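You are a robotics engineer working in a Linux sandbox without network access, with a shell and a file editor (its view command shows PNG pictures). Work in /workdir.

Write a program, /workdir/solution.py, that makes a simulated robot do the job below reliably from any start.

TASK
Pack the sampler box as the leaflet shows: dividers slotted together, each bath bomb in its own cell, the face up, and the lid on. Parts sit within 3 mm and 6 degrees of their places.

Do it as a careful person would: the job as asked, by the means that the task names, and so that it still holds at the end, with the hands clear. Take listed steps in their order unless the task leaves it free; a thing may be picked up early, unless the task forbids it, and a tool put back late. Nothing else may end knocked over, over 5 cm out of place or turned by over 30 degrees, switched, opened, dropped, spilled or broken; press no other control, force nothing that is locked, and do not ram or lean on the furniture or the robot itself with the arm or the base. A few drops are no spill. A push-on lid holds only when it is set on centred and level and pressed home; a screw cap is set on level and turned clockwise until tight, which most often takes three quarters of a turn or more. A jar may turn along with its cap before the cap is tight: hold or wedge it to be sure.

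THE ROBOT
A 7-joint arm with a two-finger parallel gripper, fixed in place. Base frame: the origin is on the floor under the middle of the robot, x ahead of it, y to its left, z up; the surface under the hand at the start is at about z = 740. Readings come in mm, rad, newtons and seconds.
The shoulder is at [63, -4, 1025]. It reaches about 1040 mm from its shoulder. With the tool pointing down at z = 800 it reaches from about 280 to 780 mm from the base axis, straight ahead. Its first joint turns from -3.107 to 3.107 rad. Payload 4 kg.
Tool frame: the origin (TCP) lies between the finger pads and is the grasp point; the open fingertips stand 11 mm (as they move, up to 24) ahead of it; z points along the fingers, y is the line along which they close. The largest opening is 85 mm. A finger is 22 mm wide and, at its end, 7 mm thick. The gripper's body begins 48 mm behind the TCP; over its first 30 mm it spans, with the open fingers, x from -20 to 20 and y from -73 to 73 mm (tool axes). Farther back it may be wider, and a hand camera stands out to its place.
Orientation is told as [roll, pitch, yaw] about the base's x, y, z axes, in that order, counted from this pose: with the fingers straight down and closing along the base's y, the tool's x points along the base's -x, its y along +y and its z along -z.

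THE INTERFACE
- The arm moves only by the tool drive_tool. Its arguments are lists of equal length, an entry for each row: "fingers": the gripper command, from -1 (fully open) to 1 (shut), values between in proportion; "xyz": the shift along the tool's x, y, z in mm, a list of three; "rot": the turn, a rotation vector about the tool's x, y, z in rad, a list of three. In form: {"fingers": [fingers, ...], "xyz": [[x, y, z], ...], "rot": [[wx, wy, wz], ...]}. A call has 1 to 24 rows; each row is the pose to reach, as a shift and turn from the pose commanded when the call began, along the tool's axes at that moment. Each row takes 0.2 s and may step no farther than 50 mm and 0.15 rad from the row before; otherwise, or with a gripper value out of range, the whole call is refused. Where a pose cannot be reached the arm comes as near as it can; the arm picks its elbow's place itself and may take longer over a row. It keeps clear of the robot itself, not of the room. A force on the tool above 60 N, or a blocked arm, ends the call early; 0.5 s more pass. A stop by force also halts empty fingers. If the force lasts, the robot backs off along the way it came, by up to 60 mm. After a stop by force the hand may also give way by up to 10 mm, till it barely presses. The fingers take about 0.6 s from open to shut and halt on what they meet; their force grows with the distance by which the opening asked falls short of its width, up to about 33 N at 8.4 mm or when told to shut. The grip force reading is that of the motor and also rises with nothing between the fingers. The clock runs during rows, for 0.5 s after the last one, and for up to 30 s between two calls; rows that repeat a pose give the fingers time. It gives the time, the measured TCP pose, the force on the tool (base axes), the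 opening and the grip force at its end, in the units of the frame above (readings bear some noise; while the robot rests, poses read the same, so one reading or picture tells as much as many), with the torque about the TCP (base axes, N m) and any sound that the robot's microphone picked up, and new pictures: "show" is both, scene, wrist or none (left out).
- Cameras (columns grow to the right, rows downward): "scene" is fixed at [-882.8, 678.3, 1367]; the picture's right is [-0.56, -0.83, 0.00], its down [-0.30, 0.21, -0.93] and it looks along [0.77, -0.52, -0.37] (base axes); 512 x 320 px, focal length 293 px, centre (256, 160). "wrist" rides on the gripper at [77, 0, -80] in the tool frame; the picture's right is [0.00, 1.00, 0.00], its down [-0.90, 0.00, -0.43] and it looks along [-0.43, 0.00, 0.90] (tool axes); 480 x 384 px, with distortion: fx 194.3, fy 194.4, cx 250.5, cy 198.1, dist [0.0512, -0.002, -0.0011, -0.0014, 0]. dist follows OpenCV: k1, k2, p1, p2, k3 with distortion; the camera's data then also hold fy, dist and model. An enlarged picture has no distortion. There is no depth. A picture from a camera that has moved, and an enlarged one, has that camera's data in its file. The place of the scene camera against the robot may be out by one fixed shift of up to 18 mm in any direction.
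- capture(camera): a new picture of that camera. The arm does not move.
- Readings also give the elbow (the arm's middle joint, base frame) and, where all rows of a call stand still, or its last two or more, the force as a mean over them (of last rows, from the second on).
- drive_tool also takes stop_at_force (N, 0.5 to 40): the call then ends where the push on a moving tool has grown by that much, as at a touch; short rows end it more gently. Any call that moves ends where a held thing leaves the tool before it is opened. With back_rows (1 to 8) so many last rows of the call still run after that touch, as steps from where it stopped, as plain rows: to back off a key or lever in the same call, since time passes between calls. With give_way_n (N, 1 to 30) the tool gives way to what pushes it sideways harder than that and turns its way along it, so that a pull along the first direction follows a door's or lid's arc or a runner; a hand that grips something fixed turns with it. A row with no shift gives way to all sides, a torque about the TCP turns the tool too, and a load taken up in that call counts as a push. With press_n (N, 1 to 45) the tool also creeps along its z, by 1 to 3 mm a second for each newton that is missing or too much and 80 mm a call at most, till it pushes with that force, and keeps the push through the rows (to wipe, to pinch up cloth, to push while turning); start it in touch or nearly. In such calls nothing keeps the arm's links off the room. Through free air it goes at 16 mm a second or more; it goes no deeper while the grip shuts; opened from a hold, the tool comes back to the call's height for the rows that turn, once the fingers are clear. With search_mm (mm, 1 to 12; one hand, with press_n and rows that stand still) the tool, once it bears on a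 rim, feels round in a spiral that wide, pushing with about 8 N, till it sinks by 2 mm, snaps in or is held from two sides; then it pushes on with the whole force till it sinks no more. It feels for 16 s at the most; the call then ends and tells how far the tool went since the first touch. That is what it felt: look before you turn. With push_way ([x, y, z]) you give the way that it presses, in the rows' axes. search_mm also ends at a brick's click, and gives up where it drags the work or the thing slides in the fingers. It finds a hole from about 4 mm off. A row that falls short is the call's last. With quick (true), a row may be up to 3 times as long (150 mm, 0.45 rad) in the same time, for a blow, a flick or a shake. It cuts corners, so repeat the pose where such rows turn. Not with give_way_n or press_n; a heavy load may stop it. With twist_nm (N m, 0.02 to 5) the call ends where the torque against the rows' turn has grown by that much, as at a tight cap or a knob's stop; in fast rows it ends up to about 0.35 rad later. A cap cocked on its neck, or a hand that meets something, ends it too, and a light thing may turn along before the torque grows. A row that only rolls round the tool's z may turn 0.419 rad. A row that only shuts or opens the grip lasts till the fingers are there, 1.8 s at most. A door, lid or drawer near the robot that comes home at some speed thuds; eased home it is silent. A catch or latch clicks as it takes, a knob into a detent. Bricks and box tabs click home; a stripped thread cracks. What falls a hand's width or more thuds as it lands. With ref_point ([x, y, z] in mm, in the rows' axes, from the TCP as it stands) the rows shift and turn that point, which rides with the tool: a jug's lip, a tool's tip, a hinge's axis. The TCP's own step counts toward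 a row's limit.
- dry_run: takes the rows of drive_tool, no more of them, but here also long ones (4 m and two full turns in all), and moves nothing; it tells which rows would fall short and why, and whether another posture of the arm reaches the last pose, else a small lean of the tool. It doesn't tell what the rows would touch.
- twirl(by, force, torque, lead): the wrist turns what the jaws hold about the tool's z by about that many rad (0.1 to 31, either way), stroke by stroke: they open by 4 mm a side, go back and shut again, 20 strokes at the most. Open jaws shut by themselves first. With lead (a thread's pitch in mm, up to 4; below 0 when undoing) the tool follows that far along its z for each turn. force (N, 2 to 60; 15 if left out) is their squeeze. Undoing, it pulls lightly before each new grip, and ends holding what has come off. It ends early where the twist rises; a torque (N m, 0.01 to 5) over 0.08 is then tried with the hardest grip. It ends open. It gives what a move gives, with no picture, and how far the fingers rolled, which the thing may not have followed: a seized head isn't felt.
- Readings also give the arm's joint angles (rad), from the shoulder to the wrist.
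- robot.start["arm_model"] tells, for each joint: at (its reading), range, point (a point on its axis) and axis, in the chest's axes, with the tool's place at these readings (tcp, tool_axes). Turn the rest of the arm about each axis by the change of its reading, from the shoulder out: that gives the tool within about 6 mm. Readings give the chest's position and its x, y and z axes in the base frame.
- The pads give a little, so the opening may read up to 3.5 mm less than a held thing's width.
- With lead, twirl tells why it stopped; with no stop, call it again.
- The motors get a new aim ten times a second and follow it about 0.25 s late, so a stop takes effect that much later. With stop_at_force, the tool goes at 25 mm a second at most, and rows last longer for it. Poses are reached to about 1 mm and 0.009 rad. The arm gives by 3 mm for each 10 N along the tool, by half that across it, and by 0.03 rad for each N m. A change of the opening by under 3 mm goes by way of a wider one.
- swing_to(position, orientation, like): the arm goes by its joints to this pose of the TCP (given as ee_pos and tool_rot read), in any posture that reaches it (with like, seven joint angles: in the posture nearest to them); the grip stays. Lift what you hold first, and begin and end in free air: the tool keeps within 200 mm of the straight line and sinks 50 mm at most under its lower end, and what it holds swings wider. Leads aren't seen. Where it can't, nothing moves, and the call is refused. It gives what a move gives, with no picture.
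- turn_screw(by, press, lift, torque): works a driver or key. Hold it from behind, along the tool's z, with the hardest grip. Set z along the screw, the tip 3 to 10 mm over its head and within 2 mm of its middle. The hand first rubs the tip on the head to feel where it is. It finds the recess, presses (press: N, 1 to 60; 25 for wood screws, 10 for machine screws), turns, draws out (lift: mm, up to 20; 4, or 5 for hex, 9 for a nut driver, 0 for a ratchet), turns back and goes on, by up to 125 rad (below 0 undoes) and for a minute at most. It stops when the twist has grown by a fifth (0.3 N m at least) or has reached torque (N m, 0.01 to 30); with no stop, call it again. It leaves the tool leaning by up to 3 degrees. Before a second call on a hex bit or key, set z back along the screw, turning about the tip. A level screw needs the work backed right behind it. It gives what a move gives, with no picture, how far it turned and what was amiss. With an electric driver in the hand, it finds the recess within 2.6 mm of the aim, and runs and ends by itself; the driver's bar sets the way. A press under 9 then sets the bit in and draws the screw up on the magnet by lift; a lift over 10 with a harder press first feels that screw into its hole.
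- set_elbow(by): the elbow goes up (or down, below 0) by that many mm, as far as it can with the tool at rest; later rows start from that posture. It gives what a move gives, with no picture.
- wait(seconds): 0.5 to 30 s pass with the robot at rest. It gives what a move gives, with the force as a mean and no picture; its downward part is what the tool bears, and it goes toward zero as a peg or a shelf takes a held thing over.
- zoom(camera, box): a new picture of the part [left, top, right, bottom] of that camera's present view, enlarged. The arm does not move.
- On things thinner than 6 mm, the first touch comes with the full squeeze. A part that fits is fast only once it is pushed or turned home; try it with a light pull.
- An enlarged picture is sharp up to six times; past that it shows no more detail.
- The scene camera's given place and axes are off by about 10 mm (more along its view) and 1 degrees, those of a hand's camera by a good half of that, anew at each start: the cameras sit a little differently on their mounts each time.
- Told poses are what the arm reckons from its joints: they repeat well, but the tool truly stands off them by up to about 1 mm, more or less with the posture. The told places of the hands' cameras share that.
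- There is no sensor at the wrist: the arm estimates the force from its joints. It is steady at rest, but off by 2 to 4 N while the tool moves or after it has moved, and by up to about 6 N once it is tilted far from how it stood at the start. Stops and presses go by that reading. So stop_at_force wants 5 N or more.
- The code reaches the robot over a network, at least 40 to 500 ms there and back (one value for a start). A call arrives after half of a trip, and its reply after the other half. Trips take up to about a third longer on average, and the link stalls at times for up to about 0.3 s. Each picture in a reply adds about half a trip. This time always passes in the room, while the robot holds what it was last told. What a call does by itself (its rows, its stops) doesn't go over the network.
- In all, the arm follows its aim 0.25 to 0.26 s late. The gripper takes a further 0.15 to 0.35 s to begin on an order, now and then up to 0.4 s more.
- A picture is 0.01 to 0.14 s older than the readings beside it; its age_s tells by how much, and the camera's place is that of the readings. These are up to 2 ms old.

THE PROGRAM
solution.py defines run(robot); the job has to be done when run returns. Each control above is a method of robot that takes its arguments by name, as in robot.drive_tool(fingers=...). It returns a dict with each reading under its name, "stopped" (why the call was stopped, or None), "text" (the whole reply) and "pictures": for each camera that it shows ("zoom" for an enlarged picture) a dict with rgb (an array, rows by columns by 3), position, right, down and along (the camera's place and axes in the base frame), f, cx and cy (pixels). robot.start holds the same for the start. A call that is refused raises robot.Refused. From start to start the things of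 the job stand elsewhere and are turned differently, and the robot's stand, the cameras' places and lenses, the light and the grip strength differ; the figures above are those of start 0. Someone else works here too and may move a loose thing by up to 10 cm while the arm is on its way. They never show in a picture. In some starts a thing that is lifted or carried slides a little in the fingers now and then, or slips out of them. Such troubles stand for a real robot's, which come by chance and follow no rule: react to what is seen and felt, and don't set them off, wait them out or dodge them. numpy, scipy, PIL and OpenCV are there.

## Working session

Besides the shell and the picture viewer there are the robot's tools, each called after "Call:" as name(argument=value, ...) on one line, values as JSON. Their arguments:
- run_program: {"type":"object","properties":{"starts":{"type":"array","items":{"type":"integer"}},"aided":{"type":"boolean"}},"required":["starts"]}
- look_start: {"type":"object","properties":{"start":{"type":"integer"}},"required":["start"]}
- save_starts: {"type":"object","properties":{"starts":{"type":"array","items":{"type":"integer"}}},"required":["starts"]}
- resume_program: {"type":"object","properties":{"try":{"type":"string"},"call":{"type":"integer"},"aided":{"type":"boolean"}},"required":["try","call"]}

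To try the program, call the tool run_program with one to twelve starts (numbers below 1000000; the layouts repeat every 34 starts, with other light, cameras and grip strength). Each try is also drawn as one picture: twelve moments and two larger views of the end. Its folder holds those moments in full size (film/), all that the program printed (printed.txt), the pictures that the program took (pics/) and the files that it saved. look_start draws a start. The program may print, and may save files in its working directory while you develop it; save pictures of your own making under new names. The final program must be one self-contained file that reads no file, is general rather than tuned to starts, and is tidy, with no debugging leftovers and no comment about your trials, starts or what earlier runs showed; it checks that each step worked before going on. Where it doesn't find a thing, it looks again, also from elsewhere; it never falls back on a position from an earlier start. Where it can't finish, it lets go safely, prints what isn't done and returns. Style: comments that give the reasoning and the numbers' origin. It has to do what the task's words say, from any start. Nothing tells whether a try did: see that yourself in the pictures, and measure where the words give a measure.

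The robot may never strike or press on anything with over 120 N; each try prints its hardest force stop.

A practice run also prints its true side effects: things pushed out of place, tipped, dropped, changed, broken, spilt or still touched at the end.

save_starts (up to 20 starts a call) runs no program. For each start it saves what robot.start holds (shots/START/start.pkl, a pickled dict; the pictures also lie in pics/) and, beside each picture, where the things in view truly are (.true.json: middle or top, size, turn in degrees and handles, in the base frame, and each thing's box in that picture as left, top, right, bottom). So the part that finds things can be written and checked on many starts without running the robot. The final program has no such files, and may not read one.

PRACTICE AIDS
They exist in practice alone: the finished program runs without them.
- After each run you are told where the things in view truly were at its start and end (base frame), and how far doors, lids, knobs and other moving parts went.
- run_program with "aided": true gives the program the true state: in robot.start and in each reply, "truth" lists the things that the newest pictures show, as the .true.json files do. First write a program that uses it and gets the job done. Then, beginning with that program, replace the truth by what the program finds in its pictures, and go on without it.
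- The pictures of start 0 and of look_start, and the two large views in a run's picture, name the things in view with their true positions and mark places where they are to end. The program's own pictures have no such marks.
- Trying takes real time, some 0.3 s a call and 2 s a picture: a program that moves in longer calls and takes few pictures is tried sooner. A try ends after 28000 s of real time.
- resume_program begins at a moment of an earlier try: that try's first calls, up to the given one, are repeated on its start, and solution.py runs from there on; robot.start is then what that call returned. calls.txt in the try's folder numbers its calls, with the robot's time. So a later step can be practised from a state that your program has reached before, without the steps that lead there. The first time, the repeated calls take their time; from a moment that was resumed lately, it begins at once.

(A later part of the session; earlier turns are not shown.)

Call:
run_program(starts=[1,2,3,5,6,7,8,9], aided=true)

```text
start 1: the program ran to its end; ended at 361 s after 189 calls; force stops 0; side effects: none; picture: runs/057_start1/film.png
truly, at the start (base frame, mm): sampler box middle [548.0, 206.0, 763.0], turned 112.0 degrees; card divider middle [663.0, -66.0, 758.0], turned -45.0 degrees; card divider middle [686.0, -42.0, 758.0], turned -45.0 degrees; card divider middle [709.0, -19.0, 758.0], turned -45.0 degrees; card divider middle [733.0, 4.0, 758.0], turned -45.0 degrees; mini bath bomb middle [472.0, 438.0, 762.0], turned 122.0 degrees; mini bath bomb middle [238.0, 546.0, 758.0], turned -61.0 degrees; mini bath bomb middle [373.0, 402.0, 762.0], turned 54.0 degrees; mini bath bomb middle [368.0, 171.0, 758.0], turned -129.0 degrees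; mini face bath bomb middle [438.0, 515.0, 755.0], turned -17.0 degrees; mini bath bomb middle [407.0, 327.0, 762.0], turned 104.0 degrees; mini bath bomb middle [140.0, 483.0, 758.0], turned 144.0 degrees; mini bath bomb middle [673.0, 309.0, 758.0], turned -153.0 degrees; mini bath bomb middle [432.0, 639.0, 758.0], turned 137.0 degrees; sampler lid middle [820.0, 91.0, 765.0], turned -45.0 degrees
truly, at the end (base frame, mm): sampler box middle [549.0, 206.0, 763.0], turned 113.0 degrees; card divider middle [523.0, 196.0, 758.0], turned 113.0 degrees; card divider middle [575.0, 218.0, 758.0], turned 113.0 degrees; card divider middle [538.0, 233.0, 758.0], turned 23.0 degrees; card divider middle [560.0, 182.0, 758.0], turned 23.0 degrees; mini bath bomb middle [472.0, 438.0, 762.0], turned 122.0 degrees; mini bath bomb middle [238.0, 546.0, 758.0], turned -61.0 degrees; mini bath bomb middle [373.0, 402.0, 762.0], turned 54.0 degrees; mini bath bomb middle [368.0, 171.0, 758.0], turned -129.0 degrees; mini face bath bomb middle [438.0, 515.0, 755.0], turned -17.0 degrees; mini bath bomb middle [407.0, 327.0, 762.0], turned 104.0 degrees; mini bath bomb middle [140.0, 483.0, 758.0], turned 144.0 degrees; mini bath bomb middle [673.0, 309.0, 758.0], turned -153.0 degrees; mini bath bomb middle [432.0, 639.0, 758.0], turned 137.0 degrees; sampler lid middle [822.0, 94.0, 765.0], turned -45.0 degrees; bath bomb pan middle [367.0, 416.0, 745.0], turned -45.0 degrees
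packed 4
DROPPED teal divider -2.9 [66]
teal divider: it slipped out of the fingers
DROPPED gold divider -3.0 [102]
gold divider: it slipped out of the fingers
gold divider: it does not go in
DROPPED gold divider -2.1 [146]
gold divider: it slipped out of the fingers
FALLEN [150] 0.88 err [ 0.5  2.5 -1. ] z 755 yaw -44.6/-45.0 tilt 88/90
DRAGGED [156]
FALLEN [158] 0.97 err [ 0.7  2.3 -0.6] z 755 yaw -44.4/-45.0 tilt 91/90
RAISED [176] 2.7
nudges 0 detours 0 rolls 0 final 0.09 0.23 0.28 0.27





calls 189 pictures 46 clock 360.8 cpu 17

start 2: the program ran to its end; ended at 459 s after 206 calls; force stops 0; side effects: upper divider is still touched; picture: runs/057_start2/film.png
truly, at the start (base frame, mm): sampler box middle [588.0, 300.0, 763.0], turned 140.0 degrees; card divider middle [617.0, -35.0, 758.0], turned -47.0 degrees; card divider middle [641.0, -12.0, 758.0], turned -47.0 degrees; card divider middle [665.0, 10.0, 758.0], turned -47.0 degrees; card divider middle [689.0, 33.0, 758.0], turned -47.0 degrees; mini bath bomb middle [547.0, 594.0, 758.0], turned 156.0 degrees; mini bath bomb middle [454.0, 477.0, 762.0], turned -131.0 degrees; mini face bath bomb middle [264.0, 525.0, 755.0], turned -104.0 degrees; mini bath bomb middle [108.0, 441.0, 758.0], turned -101.0 degrees; mini bath bomb middle [346.0, 463.0, 762.0], turned 64.0 degrees; mini bath bomb middle [397.0, 404.0, 762.0], turned -157.0 degrees; mini bath bomb middle [360.0, 256.0, 758.0], turned 64.0 degrees; sampler lid middle [778.0, 117.0, 765.0], turned -47.0 degrees; bath bomb pan middle [332.0, 452.0, 745.0], turned -45.0 degrees
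truly, at the end (base frame, mm): sampler box middle [591.0, 304.0, 763.0], turned 140.0 degrees; card divider middle [573.0, 283.0, 758.0], turned -40.0 degrees; card divider middle [610.0, 326.0, 758.0], turned -40.0 degrees; card divider middle [569.0, 323.0, 758.0], turned 50.0 degrees; card divider middle [602.0, 248.0, 823.0], turned 5.0 degrees; mini bath bomb middle [454.0, 477.0, 762.0], turned -131.0 degrees; mini face bath bomb middle [264.0, 525.0, 755.0], turned -104.0 degrees; mini bath bomb middle [346.0, 463.0, 762.0], turned 64.0 degrees; mini bath bomb middle [397.0, 404.0, 762.0], turned -157.0 degrees; mini bath bomb middle [360.0, 256.0, 758.0], turned 64.0 degrees; sampler lid middle [779.0, 118.0, 765.0], turned -46.0 degrees; divider pan middle [724.0, 66.0, 747.0], turned -46.0 degrees; sampler leaflet middle [818.0, 419.0, 873.0], turned -48.0 degrees; bath bomb pan middle [332.0, 452.0, 745.0], turned -45.0 degrees
packed 3
DROPPED teal divider 3.0 [40]
teal divider: it slipped out of the fingers
FALLEN [44] 0.97 err [ 1.   1.  -0.1] z 755 yaw -46.4/-47.0 tilt 89/90
DRAGGED [51]
FALLEN [57] 0.97 err [ 0.2  1.3 -0.4] z 755 yaw -47.6/-48.0 tilt 90/90
DRAGGED [63]
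FALLEN [65] 0.97 err [ 0.4  1.4 -0.5] z 755 yaw -47.7/-48.0 tilt 86/90
RAISED [81] 2.8
DROPPED gold divider 3.1 [122]
gold divider: it slipped out of the fingers
DROPPED gold divider 2.8 [153]
gold divider: it slipped out of the fingers
gold divider: it does not go in
gold divider: it does not go in
gold divider: it does not go in
gold divider: it does not go in
nudges 0 detours 0 rolls 0 final 0.16 0.29 0.13





calls 206 pictures 52 clock 458.8 cpu 19

start 3: the program ran to its end; ended at 410 s after 202 calls; force stops 0; side effects: none; picture: runs/057_start3/film.png
truly, at the start (base frame, mm): sampler box middle [442.0, 326.0, 763.0], turned -70.0 degrees; card divider middle [500.0, 13.0, 758.0], turned -50.0 degrees; card divider middle [525.0, 34.0, 758.0], turned -50.0 degrees; card divider middle [550.0, 56.0, 758.0], turned -50.0 degrees; card divider middle [575.0, 77.0, 758.0], turned -50.0 degrees; mini bath bomb middle [337.0, 194.0, 758.0], turned -45.0 degrees; mini bath bomb middle [238.0, 513.0, 762.0], turned 27.0 degrees; mini bath bomb middle [139.0, 332.0, 758.0], turned -22.0 degrees; mini bath bomb middle [167.0, 552.0, 762.0], turned -126.0 degrees; mini face bath bomb middle [255.0, 624.0, 755.0], turned 57.0 degrees; mini bath bomb middle [138.0, 642.0, 758.0], turned 134.0 degrees; mini bath bomb middle [287.0, 255.0, 758.0], turned -170.0 degrees; mini bath bomb middle [180.0, 466.0, 762.0], turned 76.0 degrees; mini bath bomb middle [84.0, 394.0, 758.0], turned 92.0 degrees; sampler lid middle [669.0, 156.0, 765.0], turned -50.0 degrees; bath bomb pan middle [226.0, 487.0, 745.0], turned -45.0 degrees
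truly, at the end (base frame, mm): sampler box middle [444.0, 326.0, 763.0], turned -69.0 degrees; card divider middle [471.0, 336.0, 758.0], turned 111.0 degrees; card divider middle [417.0, 316.0, 758.0], turned 111.0 degrees; card divider middle [434.0, 353.0, 758.0], turned 21.0 degrees; card divider middle [575.0, 77.0, 758.0], turned -50.0 degrees; mini bath bomb middle [337.0, 194.0, 758.0], turned -45.0 degrees; mini bath bomb middle [238.0, 513.0, 762.0], turned 27.0 degrees; mini bath bomb middle [167.0, 552.0, 762.0], turned -126.0 degrees; mini bath bomb middle [287.0, 255.0, 758.0], turned -170.0 degrees; mini bath bomb middle [180.0, 466.0, 762.0], turned 76.0 degrees; sampler lid middle [669.0, 156.0, 765.0], turned -50.0 degrees; bath bomb pan middle [226.0, 487.0, 745.0], turned -45.0 degrees; divider pan middle [612.0, 108.0, 747.0], turned -50.0 degrees; sampler leaflet middle [702.0, 459.0, 873.0], turned -47.0 degrees
packed 3
DROPPED teal divider -2.5 [41]
teal divider: it slipped out of the fingers
teal divider: the hand finds no room for it
DROPPED gold divider 2.2 [102]
gold divider: it slipped out of the fingers
FALLEN [114] 0.89 err [ 0.9  1.9 -0.6] z 755 yaw -49.2/-50.0 tilt 91/90
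DRAGGED [120]
FALLEN [129] 0.91 err [ 0.3  1.1 -0.2] z 755 yaw -49.5/-50.0 tilt 93/90
DRAGGED [136]
FALLEN [139] 0.16 err [-33.1 -28.5  38.7] z 755 yaw -81.1/-50.0 tilt 39/90
FALLEN [150] 0.88 err [ 1.   1.2 -0.2] z 755 yaw -49.5/-50.0 tilt 92/90
gold divider: it has fallen over where the hand finds no room
FALLEN [158] 0.91 err [ 0.1  1.2 -1. ] z 755 yaw -49.5/-50.0 tilt 78/90
DRAGGED [164]
FALLEN [166] 0.97 err [ 0.3  1.4 -0.4] z 755 yaw -49.7/-50.0 tilt 79/90
DRAGGED [172]
FALLEN [174] 0.93 err [ 0.7  1.5 -0.8] z 755 yaw -50.1/-50.0 tilt 102/90
RAISED [190] 2.6
nudges 0 detours 0 rolls 0 final 0.06 0.29 0.24





calls 202 pictures 51 clock 408.5 cpu 21

start 5: the program ran to its end; ended at 354 s after 204 calls; force stops 0; side effects: none; picture: runs/057_start5/film.png
truly, at the start (base frame, mm): sampler box middle [438.0, 228.0, 763.0], turned 46.0 degrees; card divider middle [614.0, -31.0, 758.0], turned -40.0 degrees; card divider middle [635.0, -6.0, 758.0], turned -40.0 degrees; card divider middle [656.0, 19.0, 758.0], turned -40.0 degrees; card divider middle [677.0, 45.0, 758.0], turned -40.0 degrees; mini bath bomb middle [470.0, 404.0, 758.0], turned 98.0 degrees; mini bath bomb middle [486.0, 631.0, 758.0], turned -14.0 degrees; mini bath bomb middle [541.0, 440.0, 758.0], turned 144.0 degrees; mini bath bomb middle [301.0, 272.0, 758.0], turned 143.0 degrees; mini face bath bomb middle [179.0, 365.0, 751.0], turned -13.0 degrees; mini bath bomb middle [165.0, 641.0, 758.0], turned 24.0 degrees; mini bath bomb middle [80.0, 590.0, 758.0], turned -113.0 degrees; mini bath bomb middle [591.0, 395.0, 758.0], turned 52.0 degrees; mini bath bomb middle [243.0, 409.0, 762.0], turned 144.0 degrees; sampler lid middle [755.0, 140.0,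 765.0], turned -40.0 degrees; divider pan middle [707.0, 82.0, 747.0], turned -40.0 degrees
truly, at the end (base frame, mm): sampler box middle [439.0, 229.0, 763.0], turned 45.0 degrees; card divider middle [420.0, 250.0, 758.0], turned 45.0 degrees; card divider middle [637.0, -4.0, 755.0], turned -40.0 degrees; card divider middle [656.0, 20.0, 758.0], turned -40.0 degrees; card divider middle [677.0, 46.0, 758.0], turned -40.0 degrees; mini bath bomb middle [470.0, 404.0, 758.0], turned 98.0 degrees; mini bath bomb middle [486.0, 631.0, 758.0], turned -14.0 degrees; mini bath bomb middle [541.0, 440.0, 758.0], turned 144.0 degrees; mini bath bomb middle [301.0, 272.0, 758.0], turned 143.0 degrees; mini face bath bomb middle [179.0, 365.0, 751.0], turned -13.0 degrees; mini bath bomb middle [165.0, 641.0, 758.0], turned 24.0 degrees; mini bath bomb middle [80.0, 590.0, 758.0], turned -113.0 degrees; mini bath bomb middle [591.0, 395.0, 758.0], turned 52.0 degrees; mini bath bomb middle [243.0, 409.0, 762.0], turned 144.0 degrees; sampler lid middle [756.0, 140.0, 765.0], turned -40.0 degrees; bath bomb pan middle [296.0, 487.0, 745.0], turned -45.0 degrees
packed 1
DROPPED teal divider -2.7 [41]
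teal divider: it slipped out of the fingers
DROPPED teal divider 1.6 [72]
teal divider: it slipped out of the fingers
FALLEN [76] 0.97 err [ 0.3  0.8 -0.2] z 755 yaw -40.1/-40.0 tilt 94/90
DRAGGED [82]
FALLEN [84] 0.97 err [-0.1  1.2 -1. ] z 755 yaw -40.1/-40.0 tilt 87/90
teal divider: it has fallen over where the hand finds no room
FALLEN [87] 0.61 err [37.4 29.  -2.7] z 758 yaw -39.8/-40.0 tilt 75/0
FALLEN [91] 0.97 err [-0.3  1.4 -0.8] z 755 yaw -40.0/-40.0 tilt 92/90
teal divider: it has fallen over where the hand finds no room
FALLEN [115] 0.00 err [122.1  -6.3 -14.5] z 758 yaw -44.0/45.0 tilt 75/0
FALLEN [120] 0.24 err [-49.8  55.5   9.5] z 758 yaw 53.4/-40.0 tilt 95/0
FALLEN [145] 0.00 err [ 41.6  55.5 -14.5] z 758 yaw -34.0/45.0 tilt 75/0
FALLEN [150] 0.00 err [   4.9 -120.   -14.5] z 758 yaw -44.0/45.0 tilt 75/0
teal divider: it was not found
FALLEN [157] 0.00 err [119.5  -4.4 -14.5] z 758 yaw -44.0/45.0 tilt 105/0
FALLEN [169] 0.00 err [   4.4 -120.8  -14.5] z 758 yaw -44.0/45.0 tilt 105/0
FALLEN [195] 0.00 err [ 41.6  55.5 -14.5] z 758 yaw -34.0/45.0 tilt 75/0
FALLEN [200] 0.00 err [   4.7 -122.1  -14.5] z 758 yaw -46.0/45.0 tilt 105/0
teal divider: it was not found
nudges 0 detours 0 rolls 0 final 0.08





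calls 204 pictures 79 clock 354.3 cpu 41

start 6: the program ran to its end; ended at 527 s after 257 calls; force stops 0; side effects: upper divider is still touched; picture: runs/057_start6/film.png
truly, at the start (base frame, mm): sampler box middle [562.0, 211.0, 763.0], turned -48.0 degrees; card divider middle [649.0, -63.0, 758.0], turned -44.0 degrees; card divider middle [672.0, -39.0, 758.0], turned -44.0 degrees; card divider middle [695.0, -16.0, 758.0], turned -44.0 degrees; card divider middle [719.0, 8.0, 758.0], turned -44.0 degrees; mini bath bomb middle [689.0, 275.0, 758.0], turned -106.0 degrees; mini bath bomb middle [344.0, 441.0, 762.0], turned 81.0 degrees; mini bath bomb middle [421.0, 486.0, 762.0], turned -118.0 degrees; mini bath bomb middle [474.0, 84.0, 758.0], turned -27.0 degrees; mini face bath bomb middle [580.0, 404.0, 751.0], turned 139.0 degrees; mini bath bomb middle [471.0, 401.0, 762.0], turned 133.0 degrees; mini bath bomb middle [375.0, 197.0, 758.0], turned 22.0 degrees; mini bath bomb middle [394.0, 365.0, 762.0], turned 178.0 degrees; sampler lid middle [805.0, 96.0, 765.0], turned -44.0 degrees; bath bomb pan middle [364.0, 442.0, 745.0], turned -50.0 degrees
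truly, at the end (base frame, mm): sampler box middle [564.0, 212.0, 763.0], turned -48.0 degrees; card divider middle [543.0, 181.0, 768.0], turned -13.0 degrees; card divider middle [586.0, 231.0, 758.0], turned -48.0 degrees; card divider middle [562.0, 156.0, 824.0], turned -3.0 degrees; card divider middle [719.0, 8.0, 758.0], turned -44.0 degrees; mini bath bomb middle [689.0, 275.0, 758.0], turned -106.0 degrees; mini bath bomb middle [344.0, 441.0, 762.0], turned 81.0 degrees; mini bath bomb middle [421.0, 486.0, 762.0], turned -118.0 degrees; mini bath bomb middle [474.0, 84.0, 758.0], turned -27.0 degrees; mini face bath bomb middle [580.0, 404.0, 751.0], turned 139.0 degrees; mini bath bomb middle [471.0, 401.0, 762.0], turned 133.0 degrees; mini bath bomb middle [394.0, 365.0, 762.0], turned 178.0 degrees; sampler lid middle [805.0, 96.0, 765.0], turned -44.0 degrees; divider pan middle [753.0, 43.0, 747.0], turned -44.0 degrees; sampler leaflet middle [783.0, 429.0, 873.0], turned -42.0 degrees; bath bomb pan middle [364.0, 442.0, 745.0], turned -50.0 degrees
packed 2
DROPPED teal divider -1.6 [43]
teal divider: it slipped out of the fingers
FALLEN [47] 0.97 err [ 1.2 -0.  -0.9] z 755 yaw -44.0/-44.0 tilt 100/100
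DRAGGED [53]
FALLEN [55] 0.97 err [ 0.7  0.6 -0.4] z 755 yaw -43.9/-44.0 tilt 98/90
RAISED [74] 2.9
DROPPED teal divider 2.1 [97]
teal divider: it slipped out of the fingers
teal divider: it does not go in
teal divider: it slipped out of the fingers
teal divider: it is not seen in the fingers
FALLEN [128] 0.43 err [-60.5  61.7  22.3] z 755 yaw -44.4/-44.0 tilt 62/90
FALLEN [132] 0.14 err [ 77.2 -34.8   3.3] z 770 yaw -33.1/-10.0 tilt 100/107
FALLEN [158] 0.97 err [ 1.4  0.7 -0.2] z 755 yaw -44.0/-44.0 tilt 93/90
DRAGGED [164]
FALLEN [167] 0.97 err [ 0.4  0.3 -0.8] z 755 yaw -44.1/-44.0 tilt 87/90
RAISED [183] 2.9
gold divider: it does not go in
gold divider: it does not go in
gold divider: it does not go in
gold divider: it does not go in
gold divider: it does not go in
nudges 0 detours 0 rolls 0 final 0.03 0.33





calls 257 pictures 67 clock 526.5 cpu 27

start 7: the program ran to its end; ended at 474 s after 234 calls; force stops 0; side effects: none; picture: runs/057_start7/film.png
truly, at the start (base frame, mm): sampler box middle [609.0, 346.0, 763.0], turned -170.0 degrees; card divider middle [658.0, 3.0, 758.0], turned -46.0 degrees; card divider middle [682.0, 26.0, 758.0], turned -46.0 degrees; card divider middle [705.0, 49.0, 758.0], turned -46.0 degrees; card divider middle [729.0, 72.0, 758.0], turned -46.0 degrees; mini bath bomb middle [245.0, 468.0, 762.0], turned -43.0 degrees; mini bath bomb middle [319.0, 532.0, 762.0], turned 114.0 degrees; mini bath bomb middle [378.0, 573.0, 762.0], turned 169.0 degrees; mini bath bomb middle [472.0, 611.0, 758.0], turned -174.0 degrees; mini face bath bomb middle [345.0, 358.0, 755.0], turned 71.0 degrees; mini bath bomb middle [325.0, 281.0, 758.0], turned 31.0 degrees; mini bath bomb middle [489.0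, 233.0, 758.0], turned -112.0 degrees; mini bath bomb middle [414.0, 516.0, 762.0], turned -153.0 degrees; mini bath bomb middle [245.0, 659.0, 758.0], turned -35.0 degrees; sampler lid middle [817.0, 157.0, 765.0], turned -46.0 degrees; divider pan middle [763.0, 105.0, 747.0], turned -46.0 degrees
truly, at the end (base frame, mm): sampler box middle [608.0, 347.0, 763.0], turned -171.0 degrees; card divider middle [612.0, 319.0, 758.0], turned 9.0 degrees; card divider middle [604.0, 375.0, 758.0], turned 9.0 degrees; card divider middle [580.0, 343.0, 758.0], turned 98.0 degrees; card divider middle [636.0, 352.0, 758.0], turned 98.0 degrees; mini bath bomb middle [245.0, 468.0, 762.0], turned -43.0 degrees; mini bath bomb middle [319.0, 532.0, 762.0], turned 114.0 degrees; mini bath bomb middle [378.0, 573.0, 762.0], turned 169.0 degrees; mini bath bomb middle [472.0, 611.0, 758.0], turned -174.0 degrees; mini face bath bomb middle [345.0, 358.0, 755.0], turned 71.0 degrees; mini bath bomb middle [325.0, 281.0, 758.0], turned 31.0 degrees; mini bath bomb middle [489.0, 233.0, 758.0], turned -112.0 degrees; mini bath bomb middle [414.0, 516.0, 762.0], turned -153.0 degrees; mini bath bomb middle [245.0, 659.0, 758.0], turned -35.0 degrees; sampler lid middle [817.0, 157.0, 765.0], turned -46.0 degrees; divider pan middle [763.0, 104.0, 747.0], turned -46.0 degrees
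packed 4
DROPPED teal divider 1.5 [41]
teal divider: it slipped out of the fingers
FALLEN [45] 0.96 err [0.  0.4 0.5] z 755 yaw -46.3/-46.0 tilt 92/90
DRAGGED [52]
FALLEN [58] 0.96 err [-0.6  0.9  0.2] z 755 yaw -46.2/-46.0 tilt 92/90
DRAGGED [64]
FALLEN [66] 0.97 err [-0.3  0.3  0.2] z 755 yaw -46.4/-46.0 tilt 84/90
teal divider: it has fallen over where the hand finds no room
FALLEN [88] 0.97 err [-0.8  0.5  0.4] z 755 yaw -46.4/-46.0 tilt 87/90
RAISED [104] 2.9
DROPPED teal divider -1.7 [107]
teal divider: it slipped out of the fingers
FALLEN [116] 0.10 err [-10.4 -10.3   1.2] z 787 yaw -0.3/54.0 tilt 124/90
FALLEN [120] 0.94 err [-0.3  1.   0.5] z 787 yaw 54.1/54.0 tilt 88/90
RAISED [137] 2.9
DROPPED gold divider 1.7 [160]
gold divider: it slipped out of the fingers
FALLEN [164] 0.85 err [-1.1  1.8  0.5] z 755 yaw -46.2/-46.0 tilt 83/90
DRAGGED [170]
FALLEN [172] 0.94 err [-0.9  0.9 -1. ] z 755 yaw -46.5/-46.0 tilt 69/90
gold divider: it has fallen over where the hand finds no room
FALLEN [196] 0.97 err [-0.9  0.6  0.2] z 755 yaw -46.5/-46.0 tilt 93/90
DRAGGED [203]
FALLEN [205] 0.93 err [-0.8  1.1 -1. ] z 755 yaw -46.6/-46.0 tilt 70/90
RAISED [221] 2.9
nudges 0 detours 0 rolls 0 final 0.23 0.17 0.25 0.14





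calls 234 pictures 57 clock 473.2 cpu 21

start 8: the program ran to its end; ended at 299 s after 162 calls; force stops 0; side effects: none; picture: runs/057_start8/film.png
truly, at the start (base frame, mm): sampler box middle [532.0, 376.0, 763.0], turned -37.0 degrees; card divider middle [593.0, 63.0, 758.0], turned -47.0 degrees; card divider middle [617.0, 85.0, 758.0], turned -47.0 degrees; card divider middle [641.0, 108.0, 758.0], turned -47.0 degrees; card divider middle [665.0, 131.0, 758.0], turned -47.0 degrees; mini bath bomb middle [368.0, 278.0, 758.0], turned -125.0 degrees; mini bath bomb middle [236.0, 583.0, 762.0], turned 36.0 degrees; mini bath bomb middle [147.0, 681.0, 758.0], turned 79.0 degrees; mini bath bomb middle [319.0, 500.0, 762.0], turned -144.0 degrees; mini face bath bomb middle [351.0, 642.0, 755.0], turned -131.0 degrees; mini bath bomb middle [383.0, 762.0, 758.0], turned 118.0 degrees; mini bath bomb middle [282.0, 668.0, 762.0], turned -153.0 degrees; mini bath bomb middle [414.0, 565.0, 762.0], turned -125.0 degrees; mini bath bomb middle [481.0, 535.0, 758.0], turned -115.0 degrees; sampler lid middle [754.0, 215.0, 765.0], turned -47.0 degrees; bath bomb pan middle [296.0, 558.0, 745.0], turned -45.0 degrees
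truly, at the end (base frame, mm): sampler box middle [533.0, 377.0, 763.0], turned -38.0 degrees; card divider middle [516.0, 354.0, 758.0], turned -38.0 degrees; card divider middle [550.0, 399.0, 758.0], turned -38.0 degrees; card divider middle [510.0, 394.0, 758.0], turned 53.0 degrees; card divider middle [555.0, 359.0, 758.0], turned 52.0 degrees; mini bath bomb middle [368.0, 278.0, 758.0], turned -125.0 degrees; mini bath bomb middle [236.0, 583.0, 762.0], turned 36.0 degrees; mini bath bomb middle [147.0, 681.0, 758.0], turned 79.0 degrees; mini bath bomb middle [319.0, 500.0, 762.0], turned -144.0 degrees; mini face bath bomb middle [351.0, 642.0, 755.0], turned -131.0 degrees; mini bath bomb middle [383.0, 762.0, 758.0], turned 118.0 degrees; mini bath bomb middle [282.0, 668.0, 762.0], turned -153.0 degrees; mini bath bomb middle [414.0, 565.0, 762.0], turned -125.0 degrees; mini bath bomb middle [481.0, 535.0, 758.0], turned -115.0 degrees; sampler lid middle [757.0, 218.0, 765.0], turned -47.0 degrees; divider pan middle [703.0, 167.0, 747.0], turned -47.0 degrees
packed 4
DROPPED teal divider -1.8 [60]
teal divider: it slipped out of the fingers
DROPPED gold divider 1.3 [91]
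gold divider: it slipped out of the fingers
FALLEN [95] 0.89 err [-0.3  1.9 -0.6] z 755 yaw -46.4/-46.0 tilt 89/90
DRAGGED [101]
FALLEN [103] 0.94 err [ 0.   1.4 -1.7] z 755 yaw -46.5/-46.0 tilt 70/90
RAISED [119] 2.8
DROPPED gold divider -2.3 [141]
gold divider: it slipped out of the fingers
nudges 0 detours 0 rolls 0 final 0.12 0.18 0.46 0.24





calls 162 pictures 44 clock 298.4 cpu 15

start 9: the program ran to its end; ended at 204 s after 82 calls; force stops 0; side effects: lower divider is still touched; picture: runs/057_start9/film.png
truly, at the start (base frame, mm): sampler box middle [478.0, 304.0, 763.0], turned 45.0 degrees; card divider middle [615.0, 71.0, 758.0], turned -59.0 degrees; card divider middle [643.0, 88.0, 758.0], turned -59.0 degrees; card divider middle [672.0, 105.0, 758.0], turned -59.0 degrees; card divider middle [700.0, 122.0, 758.0], turned -59.0 degrees; mini bath bomb middle [580.0, 405.0, 761.0], turned -161.0 degrees; mini bath bomb middle [318.0, 387.0, 762.0], turned 96.0 degrees; mini bath bomb middle [468.0, 642.0, 758.0], turned 171.0 degrees; mini face bath bomb middle [420.0, 520.0, 755.0], turned -124.0 degrees; mini bath bomb middle [301.0, 486.0, 762.0], turned -173.0 degrees; mini bath bomb middle [546.0, 462.0, 761.0], turned -146.0 degrees; sampler lid middle [806.0, 185.0, 765.0], turned -59.0 degrees; bath bomb pan middle [332.0, 523.0, 745.0], turned -45.0 degrees; divider pan middle [741.0, 147.0, 747.0], turned -59.0 degrees; sampler leaflet middle [712.0, 527.0, 873.0], turned 44.0 degrees
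truly, at the end (base frame, mm): sampler box middle [477.0, 303.0, 763.0], turned 44.0 degrees; card divider middle [437.0, 270.0, 854.0], turned 174.0 degrees; card divider middle [643.0, 88.0, 758.0], turned -59.0 degrees; card divider middle [672.0, 105.0, 758.0], turned -59.0 degrees; card divider middle [701.0, 122.0, 758.0], turned -59.0 degrees; sampler lid middle [806.0, 184.0, 765.0], turned -59.0 degrees; bath bomb pan middle [332.0, 523.0, 745.0], turned -45.0 degrees; divider pan middle [742.0, 146.0, 747.0], turned -59.0 degrees; sampler leaflet middle [716.0, 512.0, 873.0], turned 67.0 degrees
packed 0
DROPPED teal divider 2.1 [41]
teal divider: it slipped out of the fingers
FALLEN [45] 0.96 err [-0.1  1.  -1.4] z 755 yaw -59.2/-59.0 tilt 89/90
DRAGGED [51]
FALLEN [57] 0.97 err [-0.2  0.6 -1.8] z 755 yaw -60.3/-60.0 tilt 82/90
DRAGGED [63]
FALLEN [65] 0.97 err [ 0.4  1.  -1.9] z 755 yaw -60.5/-60.0 tilt 90/90
teal divider: the hand was stopped: stopped in row 15: the arm was blocked (hand on something outside); the co
teal divider: the hand was stopped: stopped in row 14: the arm was blocked (hand on something outside); the co
teal divider: as it is held, the hand finds no room at its place
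teal divider: the arm fell short of a pose
teal divider: as it is held, the hand finds no room at its place
teal divider: the arm fell short of a pose
teal divider: as it is held, the hand finds no room at its place
teal divider: the arm fell short of a pose
nudges 0 detours 0 rolls 0 final 





calls 82 pictures 22 clock 204.2 cpu 23
```

```bash
cd /workdir; grep -v "fit_from\|set_elbow" runs/057_start2/log.txt | sed -n '/DROPPED gold divider 2.8/,$p' | cut -c1-190 | head -50; echo; grep -v "fit_from\|set_elbow" runs/057_start6/log.txt | sed -n '/DROPPED teal divider 2.1/,$p' | cut -c1-190 | head -70
```

```text
DROPPED gold divider 2.8 [153]
gold divider: it slipped out of the fingers
    [157] examine fit gold divider (684.9 36.2 743.8|134.1 t0.0) moved [ 4.5 -1.  -0.1] share 0.94 err [ -2.1   4.2 -10.2] yaw -46.0 tilt 0
    [159] pick fit gold divider (684.8 36.1 743.7|134.1 t0.0) moved [ 0.   0.1 -0.1] share 0.91 err [ -2.2   4.1 -10.3] yaw -46.0 tilt 0
  [162] picked  gold divider (685 36 818 h-46 p0 r0) gap 2.8 q3 0.23
    [164] measure_held fit gold divider (610.4 285.7 806.1|-130.4 t0.2) moved [-0.6 -0.5 -0.1] share 0.97 err [-3.6 -2.3 -6.9] yaw 49.0 tilt 1
      [166] stopped in row 14: the force on the tool changed by as much   [610.9, 284.1, 795.3] [0.2, -0.2, 2.1] 2.8
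gold divider: it does not go in
  grip [170] 7 8.1 (594 246 824 h5 p-0 r-0) [ 0.4  0.9  0.   1.3 -0.   1.  -0.3]
  grip [171] 0 2.8 (594 246 824 h5 p-0 r-0) [ 0.4  0.9  0.   1.3 -0.   1.  -0.3]
    [175] measure_held fit gold divider (610.0 284.8 805.4|-130.4 t0.5) moved [-0.7  0.  -0.3] share 0.97 err [-3.9 -3.2 -0.6] yaw 49.0 tilt 0
      [177] stopped in row 12: the force on the tool changed by as much   [610.9, 284.3, 804.0] [1.1, -1.4, 1.2] 2.8
gold divider: it does not go in
  grip [181] 7 5.9 (593 246 821 h4 p0 r-0) [ 0.4  0.9  0.   1.3 -0.   1.  -0.3]
  grip [182] 0 2.8 (593 246 821 h4 p0 r-0) [ 0.4  0.9  0.   1.3 -0.   1.  -0.3]
    [186] measure_held fit gold divider (610.9 285.5 805.3|-130.2 t0.3) moved [ 0.1  0.1 -0.3] share 0.97 err [-4.1 -3.5 -0.7] yaw 50.0 tilt 0
      [188] stopped in row 12: the force on the tool changed by as much   [610.9, 284.1, 798.7] [1.2, -1.0, 0.4] 2.8
gold divider: it does not go in
  grip [192] 7 6.7 (593 247 818 h5 p1 r-0) [ 0.4  0.9  0.   1.3 -0.   1.  -0.3]
  grip [193] 0 2.8 (593 247 818 h5 p1 r-0) [ 0.4  0.9  0.   1.3 -0.   1.  -0.3]
    [197] measure_held fit gold divider (612.4 285.3 805.2|-130.4 t0.2) moved [-0.3  0.1 -0.2] share 0.97 err [-4.6 -4.7  0.2] yaw 49.0 tilt 1
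      [199] stopped in row 12: the force on the tool changed by as much   [611.5, 285.4, 797.0] [-0.1, -2.1, 3.1] 2.8
gold divider: it does not go in
  grip [203] 7 6.7 (596 248 818 h5 p-0 r-1) [ 0.4  0.9  0.   1.2 -0.   1.  -0.3]
  grip [204] 0 2.8 (596 248 818 h5 p0 r-1) [ 0.4  0.9  0.   1.2 -0.   1.  -0.3]






calls 206 pictures 52 clock 458.8 cpu 19

DROPPED teal divider 2.1 [97]
teal divider: it slipped out of the fingers
    [105] examine fit teal divider (564.8 168.5 743.8|131.6 t0.0) moved [ 2.4  1.  -0. ] share 0.72 err [ 22.8 -24.5  -0.2] yaw -49.0 tilt 0
    [107] pick fit teal divider (561.0 172.5 743.9|131.6 t0.0) moved [5.5 0.2 0.1] share 0.70 err [ 19.  -20.5  -0.1] yaw -49.0 tilt 0
  [110] picked  teal divider (561 172 828 h-48 p-0 r0) gap 2.9 q3 0.06
    [112] measure_held fit teal divider (564.4 212.0 805.2|132.0 t0.2) moved [ 0.   0.1 -0. ] share 0.42 err [ 18.4 -20.9   0.2] yaw -48.0 tilt 0
      [114] stopped in row 11: the force on the tool changed by as much   [586.5, 229.8, 804.1] [-0.1, -1.0, -1.1] 2.9
teal divider: it does not go in
  grip [118] 7 5.9 (562 156 822 h-3 p0 r0) [ 0.2  0.8 -0.1  1.5  0.1  0.9 -0.4]
  grip [119] 0 0.0 (562 156 822 h-3 p0 r0) [ 0.2  0.8 -0.1  1.5  0.1  0.9 -0.4]
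teal divider: it slipped out of the fingers
    [123] measure_held fit teal divider (560.3 216.2 805.7|131.7 t0.3) moved [ 5.4 -0.1  0. ] share 0.25 err [24.3 39.2 49.7] yaw -10.0 tilt 107
teal divider: it is not seen in the fingers
    [128] examine fit teal divider (630.2 55.7 743.8|110.1 t0.0) moved [ 3.5 -4.9 -0. ] share 0.09 err [-65.8  70.7  -0.2] yaw -44.0 tilt 0
FALLEN [128] 0.43 err [-60.5  61.7  22.3] z 755 yaw -44.4/-44.0 tilt 62/90
    [132] examine fit teal divider (606.7 148.5 743.8|149.2 t0.0) moved [ 3.2  0.4 -0. ] share 0.16 err [ 70.7 -28.5 -12.2] yaw -10.0 tilt 107
FALLEN [132] 0.14 err [ 77.2 -34.8   3.3] z 770 yaw -33.1/-10.0 tilt 100/107
    [153] find_furniture fit leaflet (786.7 433.3 739.8|-42.0 t0.1) moved [ 2.4  1.3 -0. ] share 0.42 
    [158] examine fit teal divider (680.7 -23.9 743.8|136.5 t0.0) moved [ 3.8 -2.  -0. ] share 0.13 err [-1.3  5.1  2.8] yaw -44.0 tilt 90
FALLEN [158] 0.97 err [ 1.4  0.7 -0.2] z 755 yaw -44.0/-44.0 tilt 93/90
    [158] find_fallen fit gold divider (696.7 -13.7 743.6|136.0 t0.0) moved [-0.3  0.7 -0.2] share 0.94 err [ 0.7  1.3 -0.4] yaw -44.0 tilt 0
    [158] find_fallen fit teal divider (701.6 2.0 743.8|29.7 t0.0) moved [ 0.   3.3 -0. ] share 0.13 err [ 5.6 17.  -0.2] yaw -44.0 tilt 0
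      [160] stopped in row 15: the force on the tool changed by as much   [680.2, -31.7, 780.9] [-0.8, -0.7, 2.0] 0.0
DRAGGED [164]
    [167] examine fit teal divider (670.3 -35.5 743.8|137.3 t0.0) moved [ 2.5  1.1 -0. ] share 0.09 err [-3.7  2.5  2.8] yaw -44.0 tilt 90
FALLEN [167] 0.97 err [ 0.4  0.3 -0.8] z 755 yaw -44.1/-44.0 tilt 87/90
    [167] find_fallen fit gold divider (697.0 -14.0 743.5|135.9 t0.0) moved [-0.5  0.1 -0.1] share 0.97 err [ 1.   1.  -0.5] yaw -44.0 tilt 0
  grip [170] 22 27.9 (674 -37 772 h-44 p-0 r0) [ 0.   1.   0.2  1.2 -0.2  1.  -0.6]
  grip [174] 33.0 32.8 (694 267 1302 h-67 p0 r115) [ 0.1  0.5 -0.4  1.9  0.  -1.3 -1.4]
  grip [175] 0 2.9 (694 266 1302 h-67 p0 r115) [ 0.1  0.5 -0.4  1.9  0.  -1.3 -1.4]
  grip [180] 7 6.4 (561 156 820 h-3 p-0 r0) [ 0.3  0.7  0.   1.5 -0.   0.9 -0.3]
  grip [181] 0 2.9 (561 156 820 h-3 p-0 r0) [ 0.3  0.7  0.   1.5 -0.   0.9 -0.3]
RAISED [183] 2.9
    [185] measure_held fit teal divider (563.7 212.0 805.7|-47.4 t0.2) moved [-0.5 -0.4 -0.1] share 0.83 err [-0.3  0.1 -0.3] yaw -48.0 tilt 0
      [187] stopped in row 18: the force on the tool changed by as much   [585.2, 231.2, 778.5] [-1.0, -1.5, 3.1] 2.9
  [187] let go (-0 -29 39 h180 p-0 r0) part (0.5 -28.4 4.0|-180.0 t0.1) gap 2.9
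      [191] stopped in row 13: the force on the tool changed by as much   [585.3, 231.6, 796.0] [-1.8, -0.1, 2.6] 0.0
  pressed 0.2
  box moved [-0.5 -1.4] 0.1
    [195] locate fit teal divider (586.9 232.3 743.9|132.0 t0.0) moved [ 0.1 -1.   0.1] share 0.87 err [ 0.9  1.3 -0.1] yaw -48.0 tilt 0
  off teal divider [0 0] [ 0.1 -1.   0.1] yaw -0.0 E0.33 err [ 0.2  0.6 -0.2] yaw -48.0 tilt 0
[195] t=412 PACKED teal divider
    [197] examine fit gold divider (697.3 -15.5 743.8|136.0 t0.0) moved [-1.2  0.9 -0. ] share 0.96 err [ 1.3  0.5 -0.2] yaw -44.0 tilt 0
    [199] pick fit gold divider (696.2 -14.8 743.7|136.0 t0.0) moved [ 1.2  0.3 -0.1] share 0.97 err [ 0.2  1.2 -0.3] yaw -44.0 tilt 0
  [202] picked  gold divider (696 -14 818 h-44 p-0 r0) gap 2.9 q3 0.19
    [204] measure_held fit gold divider (546.1 233.5 805.0|-137.9 t0.2) moved [-0.5  0.7 -0.2] share 1.00 err [ 1.1 -0.4  0. ] yaw 42.0 tilt 0
      [206] stopped in row 4: the force on the tool changed by as much a  [545.8, 233.2, 824.4] [-0.8, 1.8, 1.4] 2.9
gold divider: it does not go in
  grip [210] 7 6.4 (562 157 824 h-3 p-0 r0) [ 0.3  0.7  0.   1.5 -0.   0.9 -0.3]
  grip [211] 0 2.9 (562 157 824 h-3 p-0 r0) [ 0.3  0.7  0.   1.5 -0.   0.9 -0.3]
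    [215] measure_held fit gold divider (546.7 233.4 804.6|-138.1 t0.3) moved [-0.1  0.2 -0.2] share 1.00 err [ 0.7 -0.5 -0.4] yaw 42.0 tilt 0
      [217] stopped in row 5: the force on the tool changed by as much a  [545.0, 233.1, 822.7] [-0.2, 0.2, 0.2] 2.9
gold divider: it does not go in
      [220] stopped in row 15: the force on the tool changed by as much   [561.2, 156.6, 824.6] [1.3, -0.2, 1.9] 2.9
  grip [221] 7 5.9 (562 157 824 h-3 p0 r0) [ 0.3  0.7  0.   1.5 -0.   0.9 -0.3]
  grip [222] 0 2.9 (562 157 824 h-3 p0 r0) [ 0.3  0.7  0.   1.5 -0.   0.9 -0.3]
    [226] measure_held fit gold divider (545.7 233.5 805.3|-137.5 t0.1) moved [ 0.5 -0.1 -0.3] share 1.00 err [ 0.7  0.4 -0.7] yaw 42.0 tilt 1
      [228] stopped in row 5: the force on the tool changed by as much a  [545.7, 233.0, 823.9] [0.7, -0.6, 1.0] 2.9
gold divider: it does not go in
      [231] stopped in row 16: the force on the tool changed by as much   [561.5, 156.3, 824.8] [-1.4, -0.3, 1.4] 2.9
  grip [232] 7 5.9 (562 156 825 h-3 p0 r1) [ 0.3  0.7  0.   1.5 -0.   0.9 -0.3]
  grip [233] 0 2.9 (562 156 825 h-3 p0 r1) [ 0.3  0.7  0.   1.5 -0.   0.9 -0.3]
    [237] measure_held fit gold divider (545.8 234.1 805.7|-138.0 t0.2) moved [-0.1  0.2 -0.1] share 1.00 err [ 0.8  0.  -0.3] yaw 42.0 tilt 1
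      [239] stopped in row 5: the force on the tool changed by as much a  [546.2, 233.0, 822.6] [0.8, 0.7, -0.3] 2.9
gold divider: it does not go in
      [242] stopped in row 16: the force on the tool changed by as much   [562.1, 156.7, 827.0] [-0.3, -1.2, 1.8] 2.9
  grip [243] 7 6.8 (562 157 827 h-3 p0 r0) [ 0.3  0.7  0.   1.5 -0.   0.9 -0.3]
  grip [244] 0 2.9 (562 157 827 h-3 p0 r0) [ 0.3  0.7  0.   1.5 -0.   0.9 -0.3]
    [248] measure_held fit gold divider (545.7 232.7 805.7|-138.0 t0.1) moved [ 0.8 -0.2 -0.1] share 1.00 err [ 0.7 -0.4 -0.3] yaw 42.0 tilt 1
      [250] stopped in row 5: the force on the tool changed by as much a  [546.3, 234.3, 825.0] [0.9, -0.2, -0.3] 2.9
```

```bash
cd /workdir; python3 dev/ls.py 057_start9 66 82 | cut -c1-220; grep bearings runs/057_start9/log.txt | cut -c1-200; sed -n 222,246p src/a_shapes.py; ls runs/057_start9/film
```

```text
66 drive_tool 6 ask 35 [53.9, -16.0, 97.7]  | 150.1 [616.6, 71.3, 801.0] [-0.002, 0.0, 2.087] F [-1.2, 1.3, -1.0] T [-0.19, -0.23, 0.02] gap 34.8 0.0 
67 drive_tool 17 ask 35 [-0.7, -0.1, 30.5] {'stop_at_force': 6} | 154.2 [616.8, 72.2, 772.2] [-0.002, 0.0, 2.087] F [-2.1, 1.5, 1.0] T [-0.3, -0.16, -0.03] gap 34.8 0.1 
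68 drive_tool 4 ask 22 [0.0, 0.0, 0.0]  | 156.2 [617.1, 72.6, 772.2] [-0.004, 0.002, 2.085] F [-0.9, 0.4, 1.3] T [-0.17, -0.2, -0.06] gap 28.1 25.9 
69 drive_tool 6 ask 22 [0.1, -0.1, -36.0]  | 158.2 [616.8, 72.8, 806.8] [-0.002, 0.002, 2.085] F [0.0, 1.4, -1.3] T [-0.21, -0.05, -0.01] gap 28.1 26.0 
70 drive_tool 14 ask 22 [-257.7, 113.5, -53.7]  | 161.7 [390.8, 241.1, 860.6] [0.005, -0.004, 2.206] F [-2.3, 1.4, -2.3] T [-0.16, -0.37, 0.11] gap 28.1 25.3 
71 drive_tool 21 ask 22 [-0.4, -278.7, -440.9]  | 166.7 [617.6, 405.5, 1300.1] [-2.011, 0.005, 2.194] F [-7.1, 0.4, 1.9] T [-0.11, 0.91, -0.47] gap 28.5 26.0 
72 drive_tool 4 ask 33 [0.0, 0.0, 0.0]  | 168.6 [617.6, 405.5, 1300.1] [-2.009, 0.005, 2.194] F [-7.2, -0.9, 2.5] T [-0.27, 1.0, -0.41] gap 32.9 0.0 
73 drive_tool 4 ask 0 [0.0, 0.0, 0.0]  | 170.9 [617.6, 405.5, 1300.1] [-2.009, 0.005, 2.194] F [-7.4, -0.6, 3.3] T [-0.26, 1.11, -0.4] gap 3.0 38.2 
74 capture 0   {'camera': 'wrist'} | None None None F None T None gap None None 
75 drive_tool 21 ask 0 [-1.2, 280.0, -440.1]  | 175.0 [591.0, 376.4, 1023.4] [-0.955, 0.049, 2.173] F [-2.5, 2.7, 4.8] T [0.27, -0.14, -0.33] gap 3.3 38.5 stopped in row 15: the arm was blocked (
76 drive_tool 24 ask 0 [-8.0, 218.1, -82.0]  | 178.5 [553.5, 330.9, 1025.5] [-0.783, 0.061, 2.147] F [-1.7, 1.3, 3.7] T [0.24, -0.3, -0.06] gap 3.0 38.3 stopped in row 14: the arm was blocked (
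77 drive_tool 24 ask 0 [-22.6, 237.3, -13.2]  | 184.0 [397.1, 243.4, 863.3] [-0.028, 0.004, 2.201] F [-0.7, 1.7, -1.0] T [-0.22, -0.19, 0.09] gap 3.0 38.0 
78 drive_tool 2 ask 0 [-2.0, 6.1, 3.3]  | 185.2 [391.0, 242.1, 859.8] [0.0, 0.0, 2.201] F [-2.0, 2.3, -0.9] T [-0.18, -0.42, -0.09] gap 3.0 37.8 
79 drive_tool 24 ask 0 [31.4, 6.2, -13.3]  | 193.1 [404.5, 212.3, 872.4] [-0.41, 0.084, -1.615] F [-1.0, 2.9, 0.3] T [-0.53, -0.42, 0.06] gap 3.0 37.9 
80 drive_tool 24 ask 0 [166.8, 85.5, 29.8]  | 197.7 [434.4, 266.9, 859.4] [-0.928, 0.075, -0.41] F [-3.0, 0.6, 1.2] T [-0.23, -0.51, 0.18] gap 3.0 38.5 
81 drive_tool 22 ask 0 [2.2, 100.6, -76.8]  | 203.1 [438.4, 266.6, 851.0] [-1.012, 0.085, -0.263] F [-2.3, 1.1, 1.6] T [-0.12, -0.41, 0.19] gap 3.0 38.3 
82 drive_tool 12 ask 0 [-11.3, 85.0, -88.9]  | 204.2 [438.5, 266.5, 851.2] [-1.017, 0.086, -0.26] F [-2.5, 1.0, 2.1] T [-0.06, -0.35, 0.26] gap 3.0 38.4 
bearings t=75 mount [  3.6   0.8 -12.2] box (478.2 304.9 739.3|44.6 t0.0) leaflet (709.4 532.3 739.2|45.4 t0.0) [('lid', 0.94, 808, 185), ('face', 0.71, 421, 521), ('pink', 0.93, 580, 407), ('pink', 0
    return points


def sheet_edges(share):
    corners = apply(SHEET, LID_PICTURES)
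    sides = (np.roll(corners, -1, 1) - corners).reshape(-1, 3)
    return ('teal', corners.reshape(-1, 3) + share * sides,
            np.cross(SHEET[:3, 2], unit(sides)), unit(sides))


LEAFLET = kind(
    'leaflet', yaws=every(3), marks=[('teal', on_sheet(0.55), 1), ('teal', on_sheet(1.4), -1)],
    edges=[sheet_edges(share) for share in (0.15, 0.3, 0.7, 0.85)],
    solids=[(SHEET @ frame((0, 148.5, 0)), np.array([210, 148.5, 1.5]), 8.0)]
    + [block((x, 0.165 * z, z), (2, 96.5 - 0.36 * (z - 22), 22), 8.0)
       for x in (-126, 126) for z in range(22, 264, 44)])

# The air press is no part of the job, but its ram and plugs have the bath bombs' colours.  It
# stands on a dark plate of 546 x 176; the origin is that plate's front corner by the ram.
# From front to back come plugs, low boxes with white tops, and the tall ram and pump.
PRESS = kind(
    'air press', yaws=every(3),
    marks=[('dark', np.vstack([grid([8], [-10, -50, -90, -130], [6]), grid([135, 300], [-12], [6]),
                               grid([180, 230, 280], [-120, -160], [6])]), 1),
           ('dark', np.vstack([grid([-15], [-10, -50, -90, -130], [0]), grid([15, 135, 300], [15], [0])]), -1),
00_0s.png
01_16s.png
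02_41s.png
03_55s.png
04_70s.png
05_91s.png
06_104s.png
07_125s.png
08_139s.png
09_156s.png
10_193s.png
11_204s.png
```

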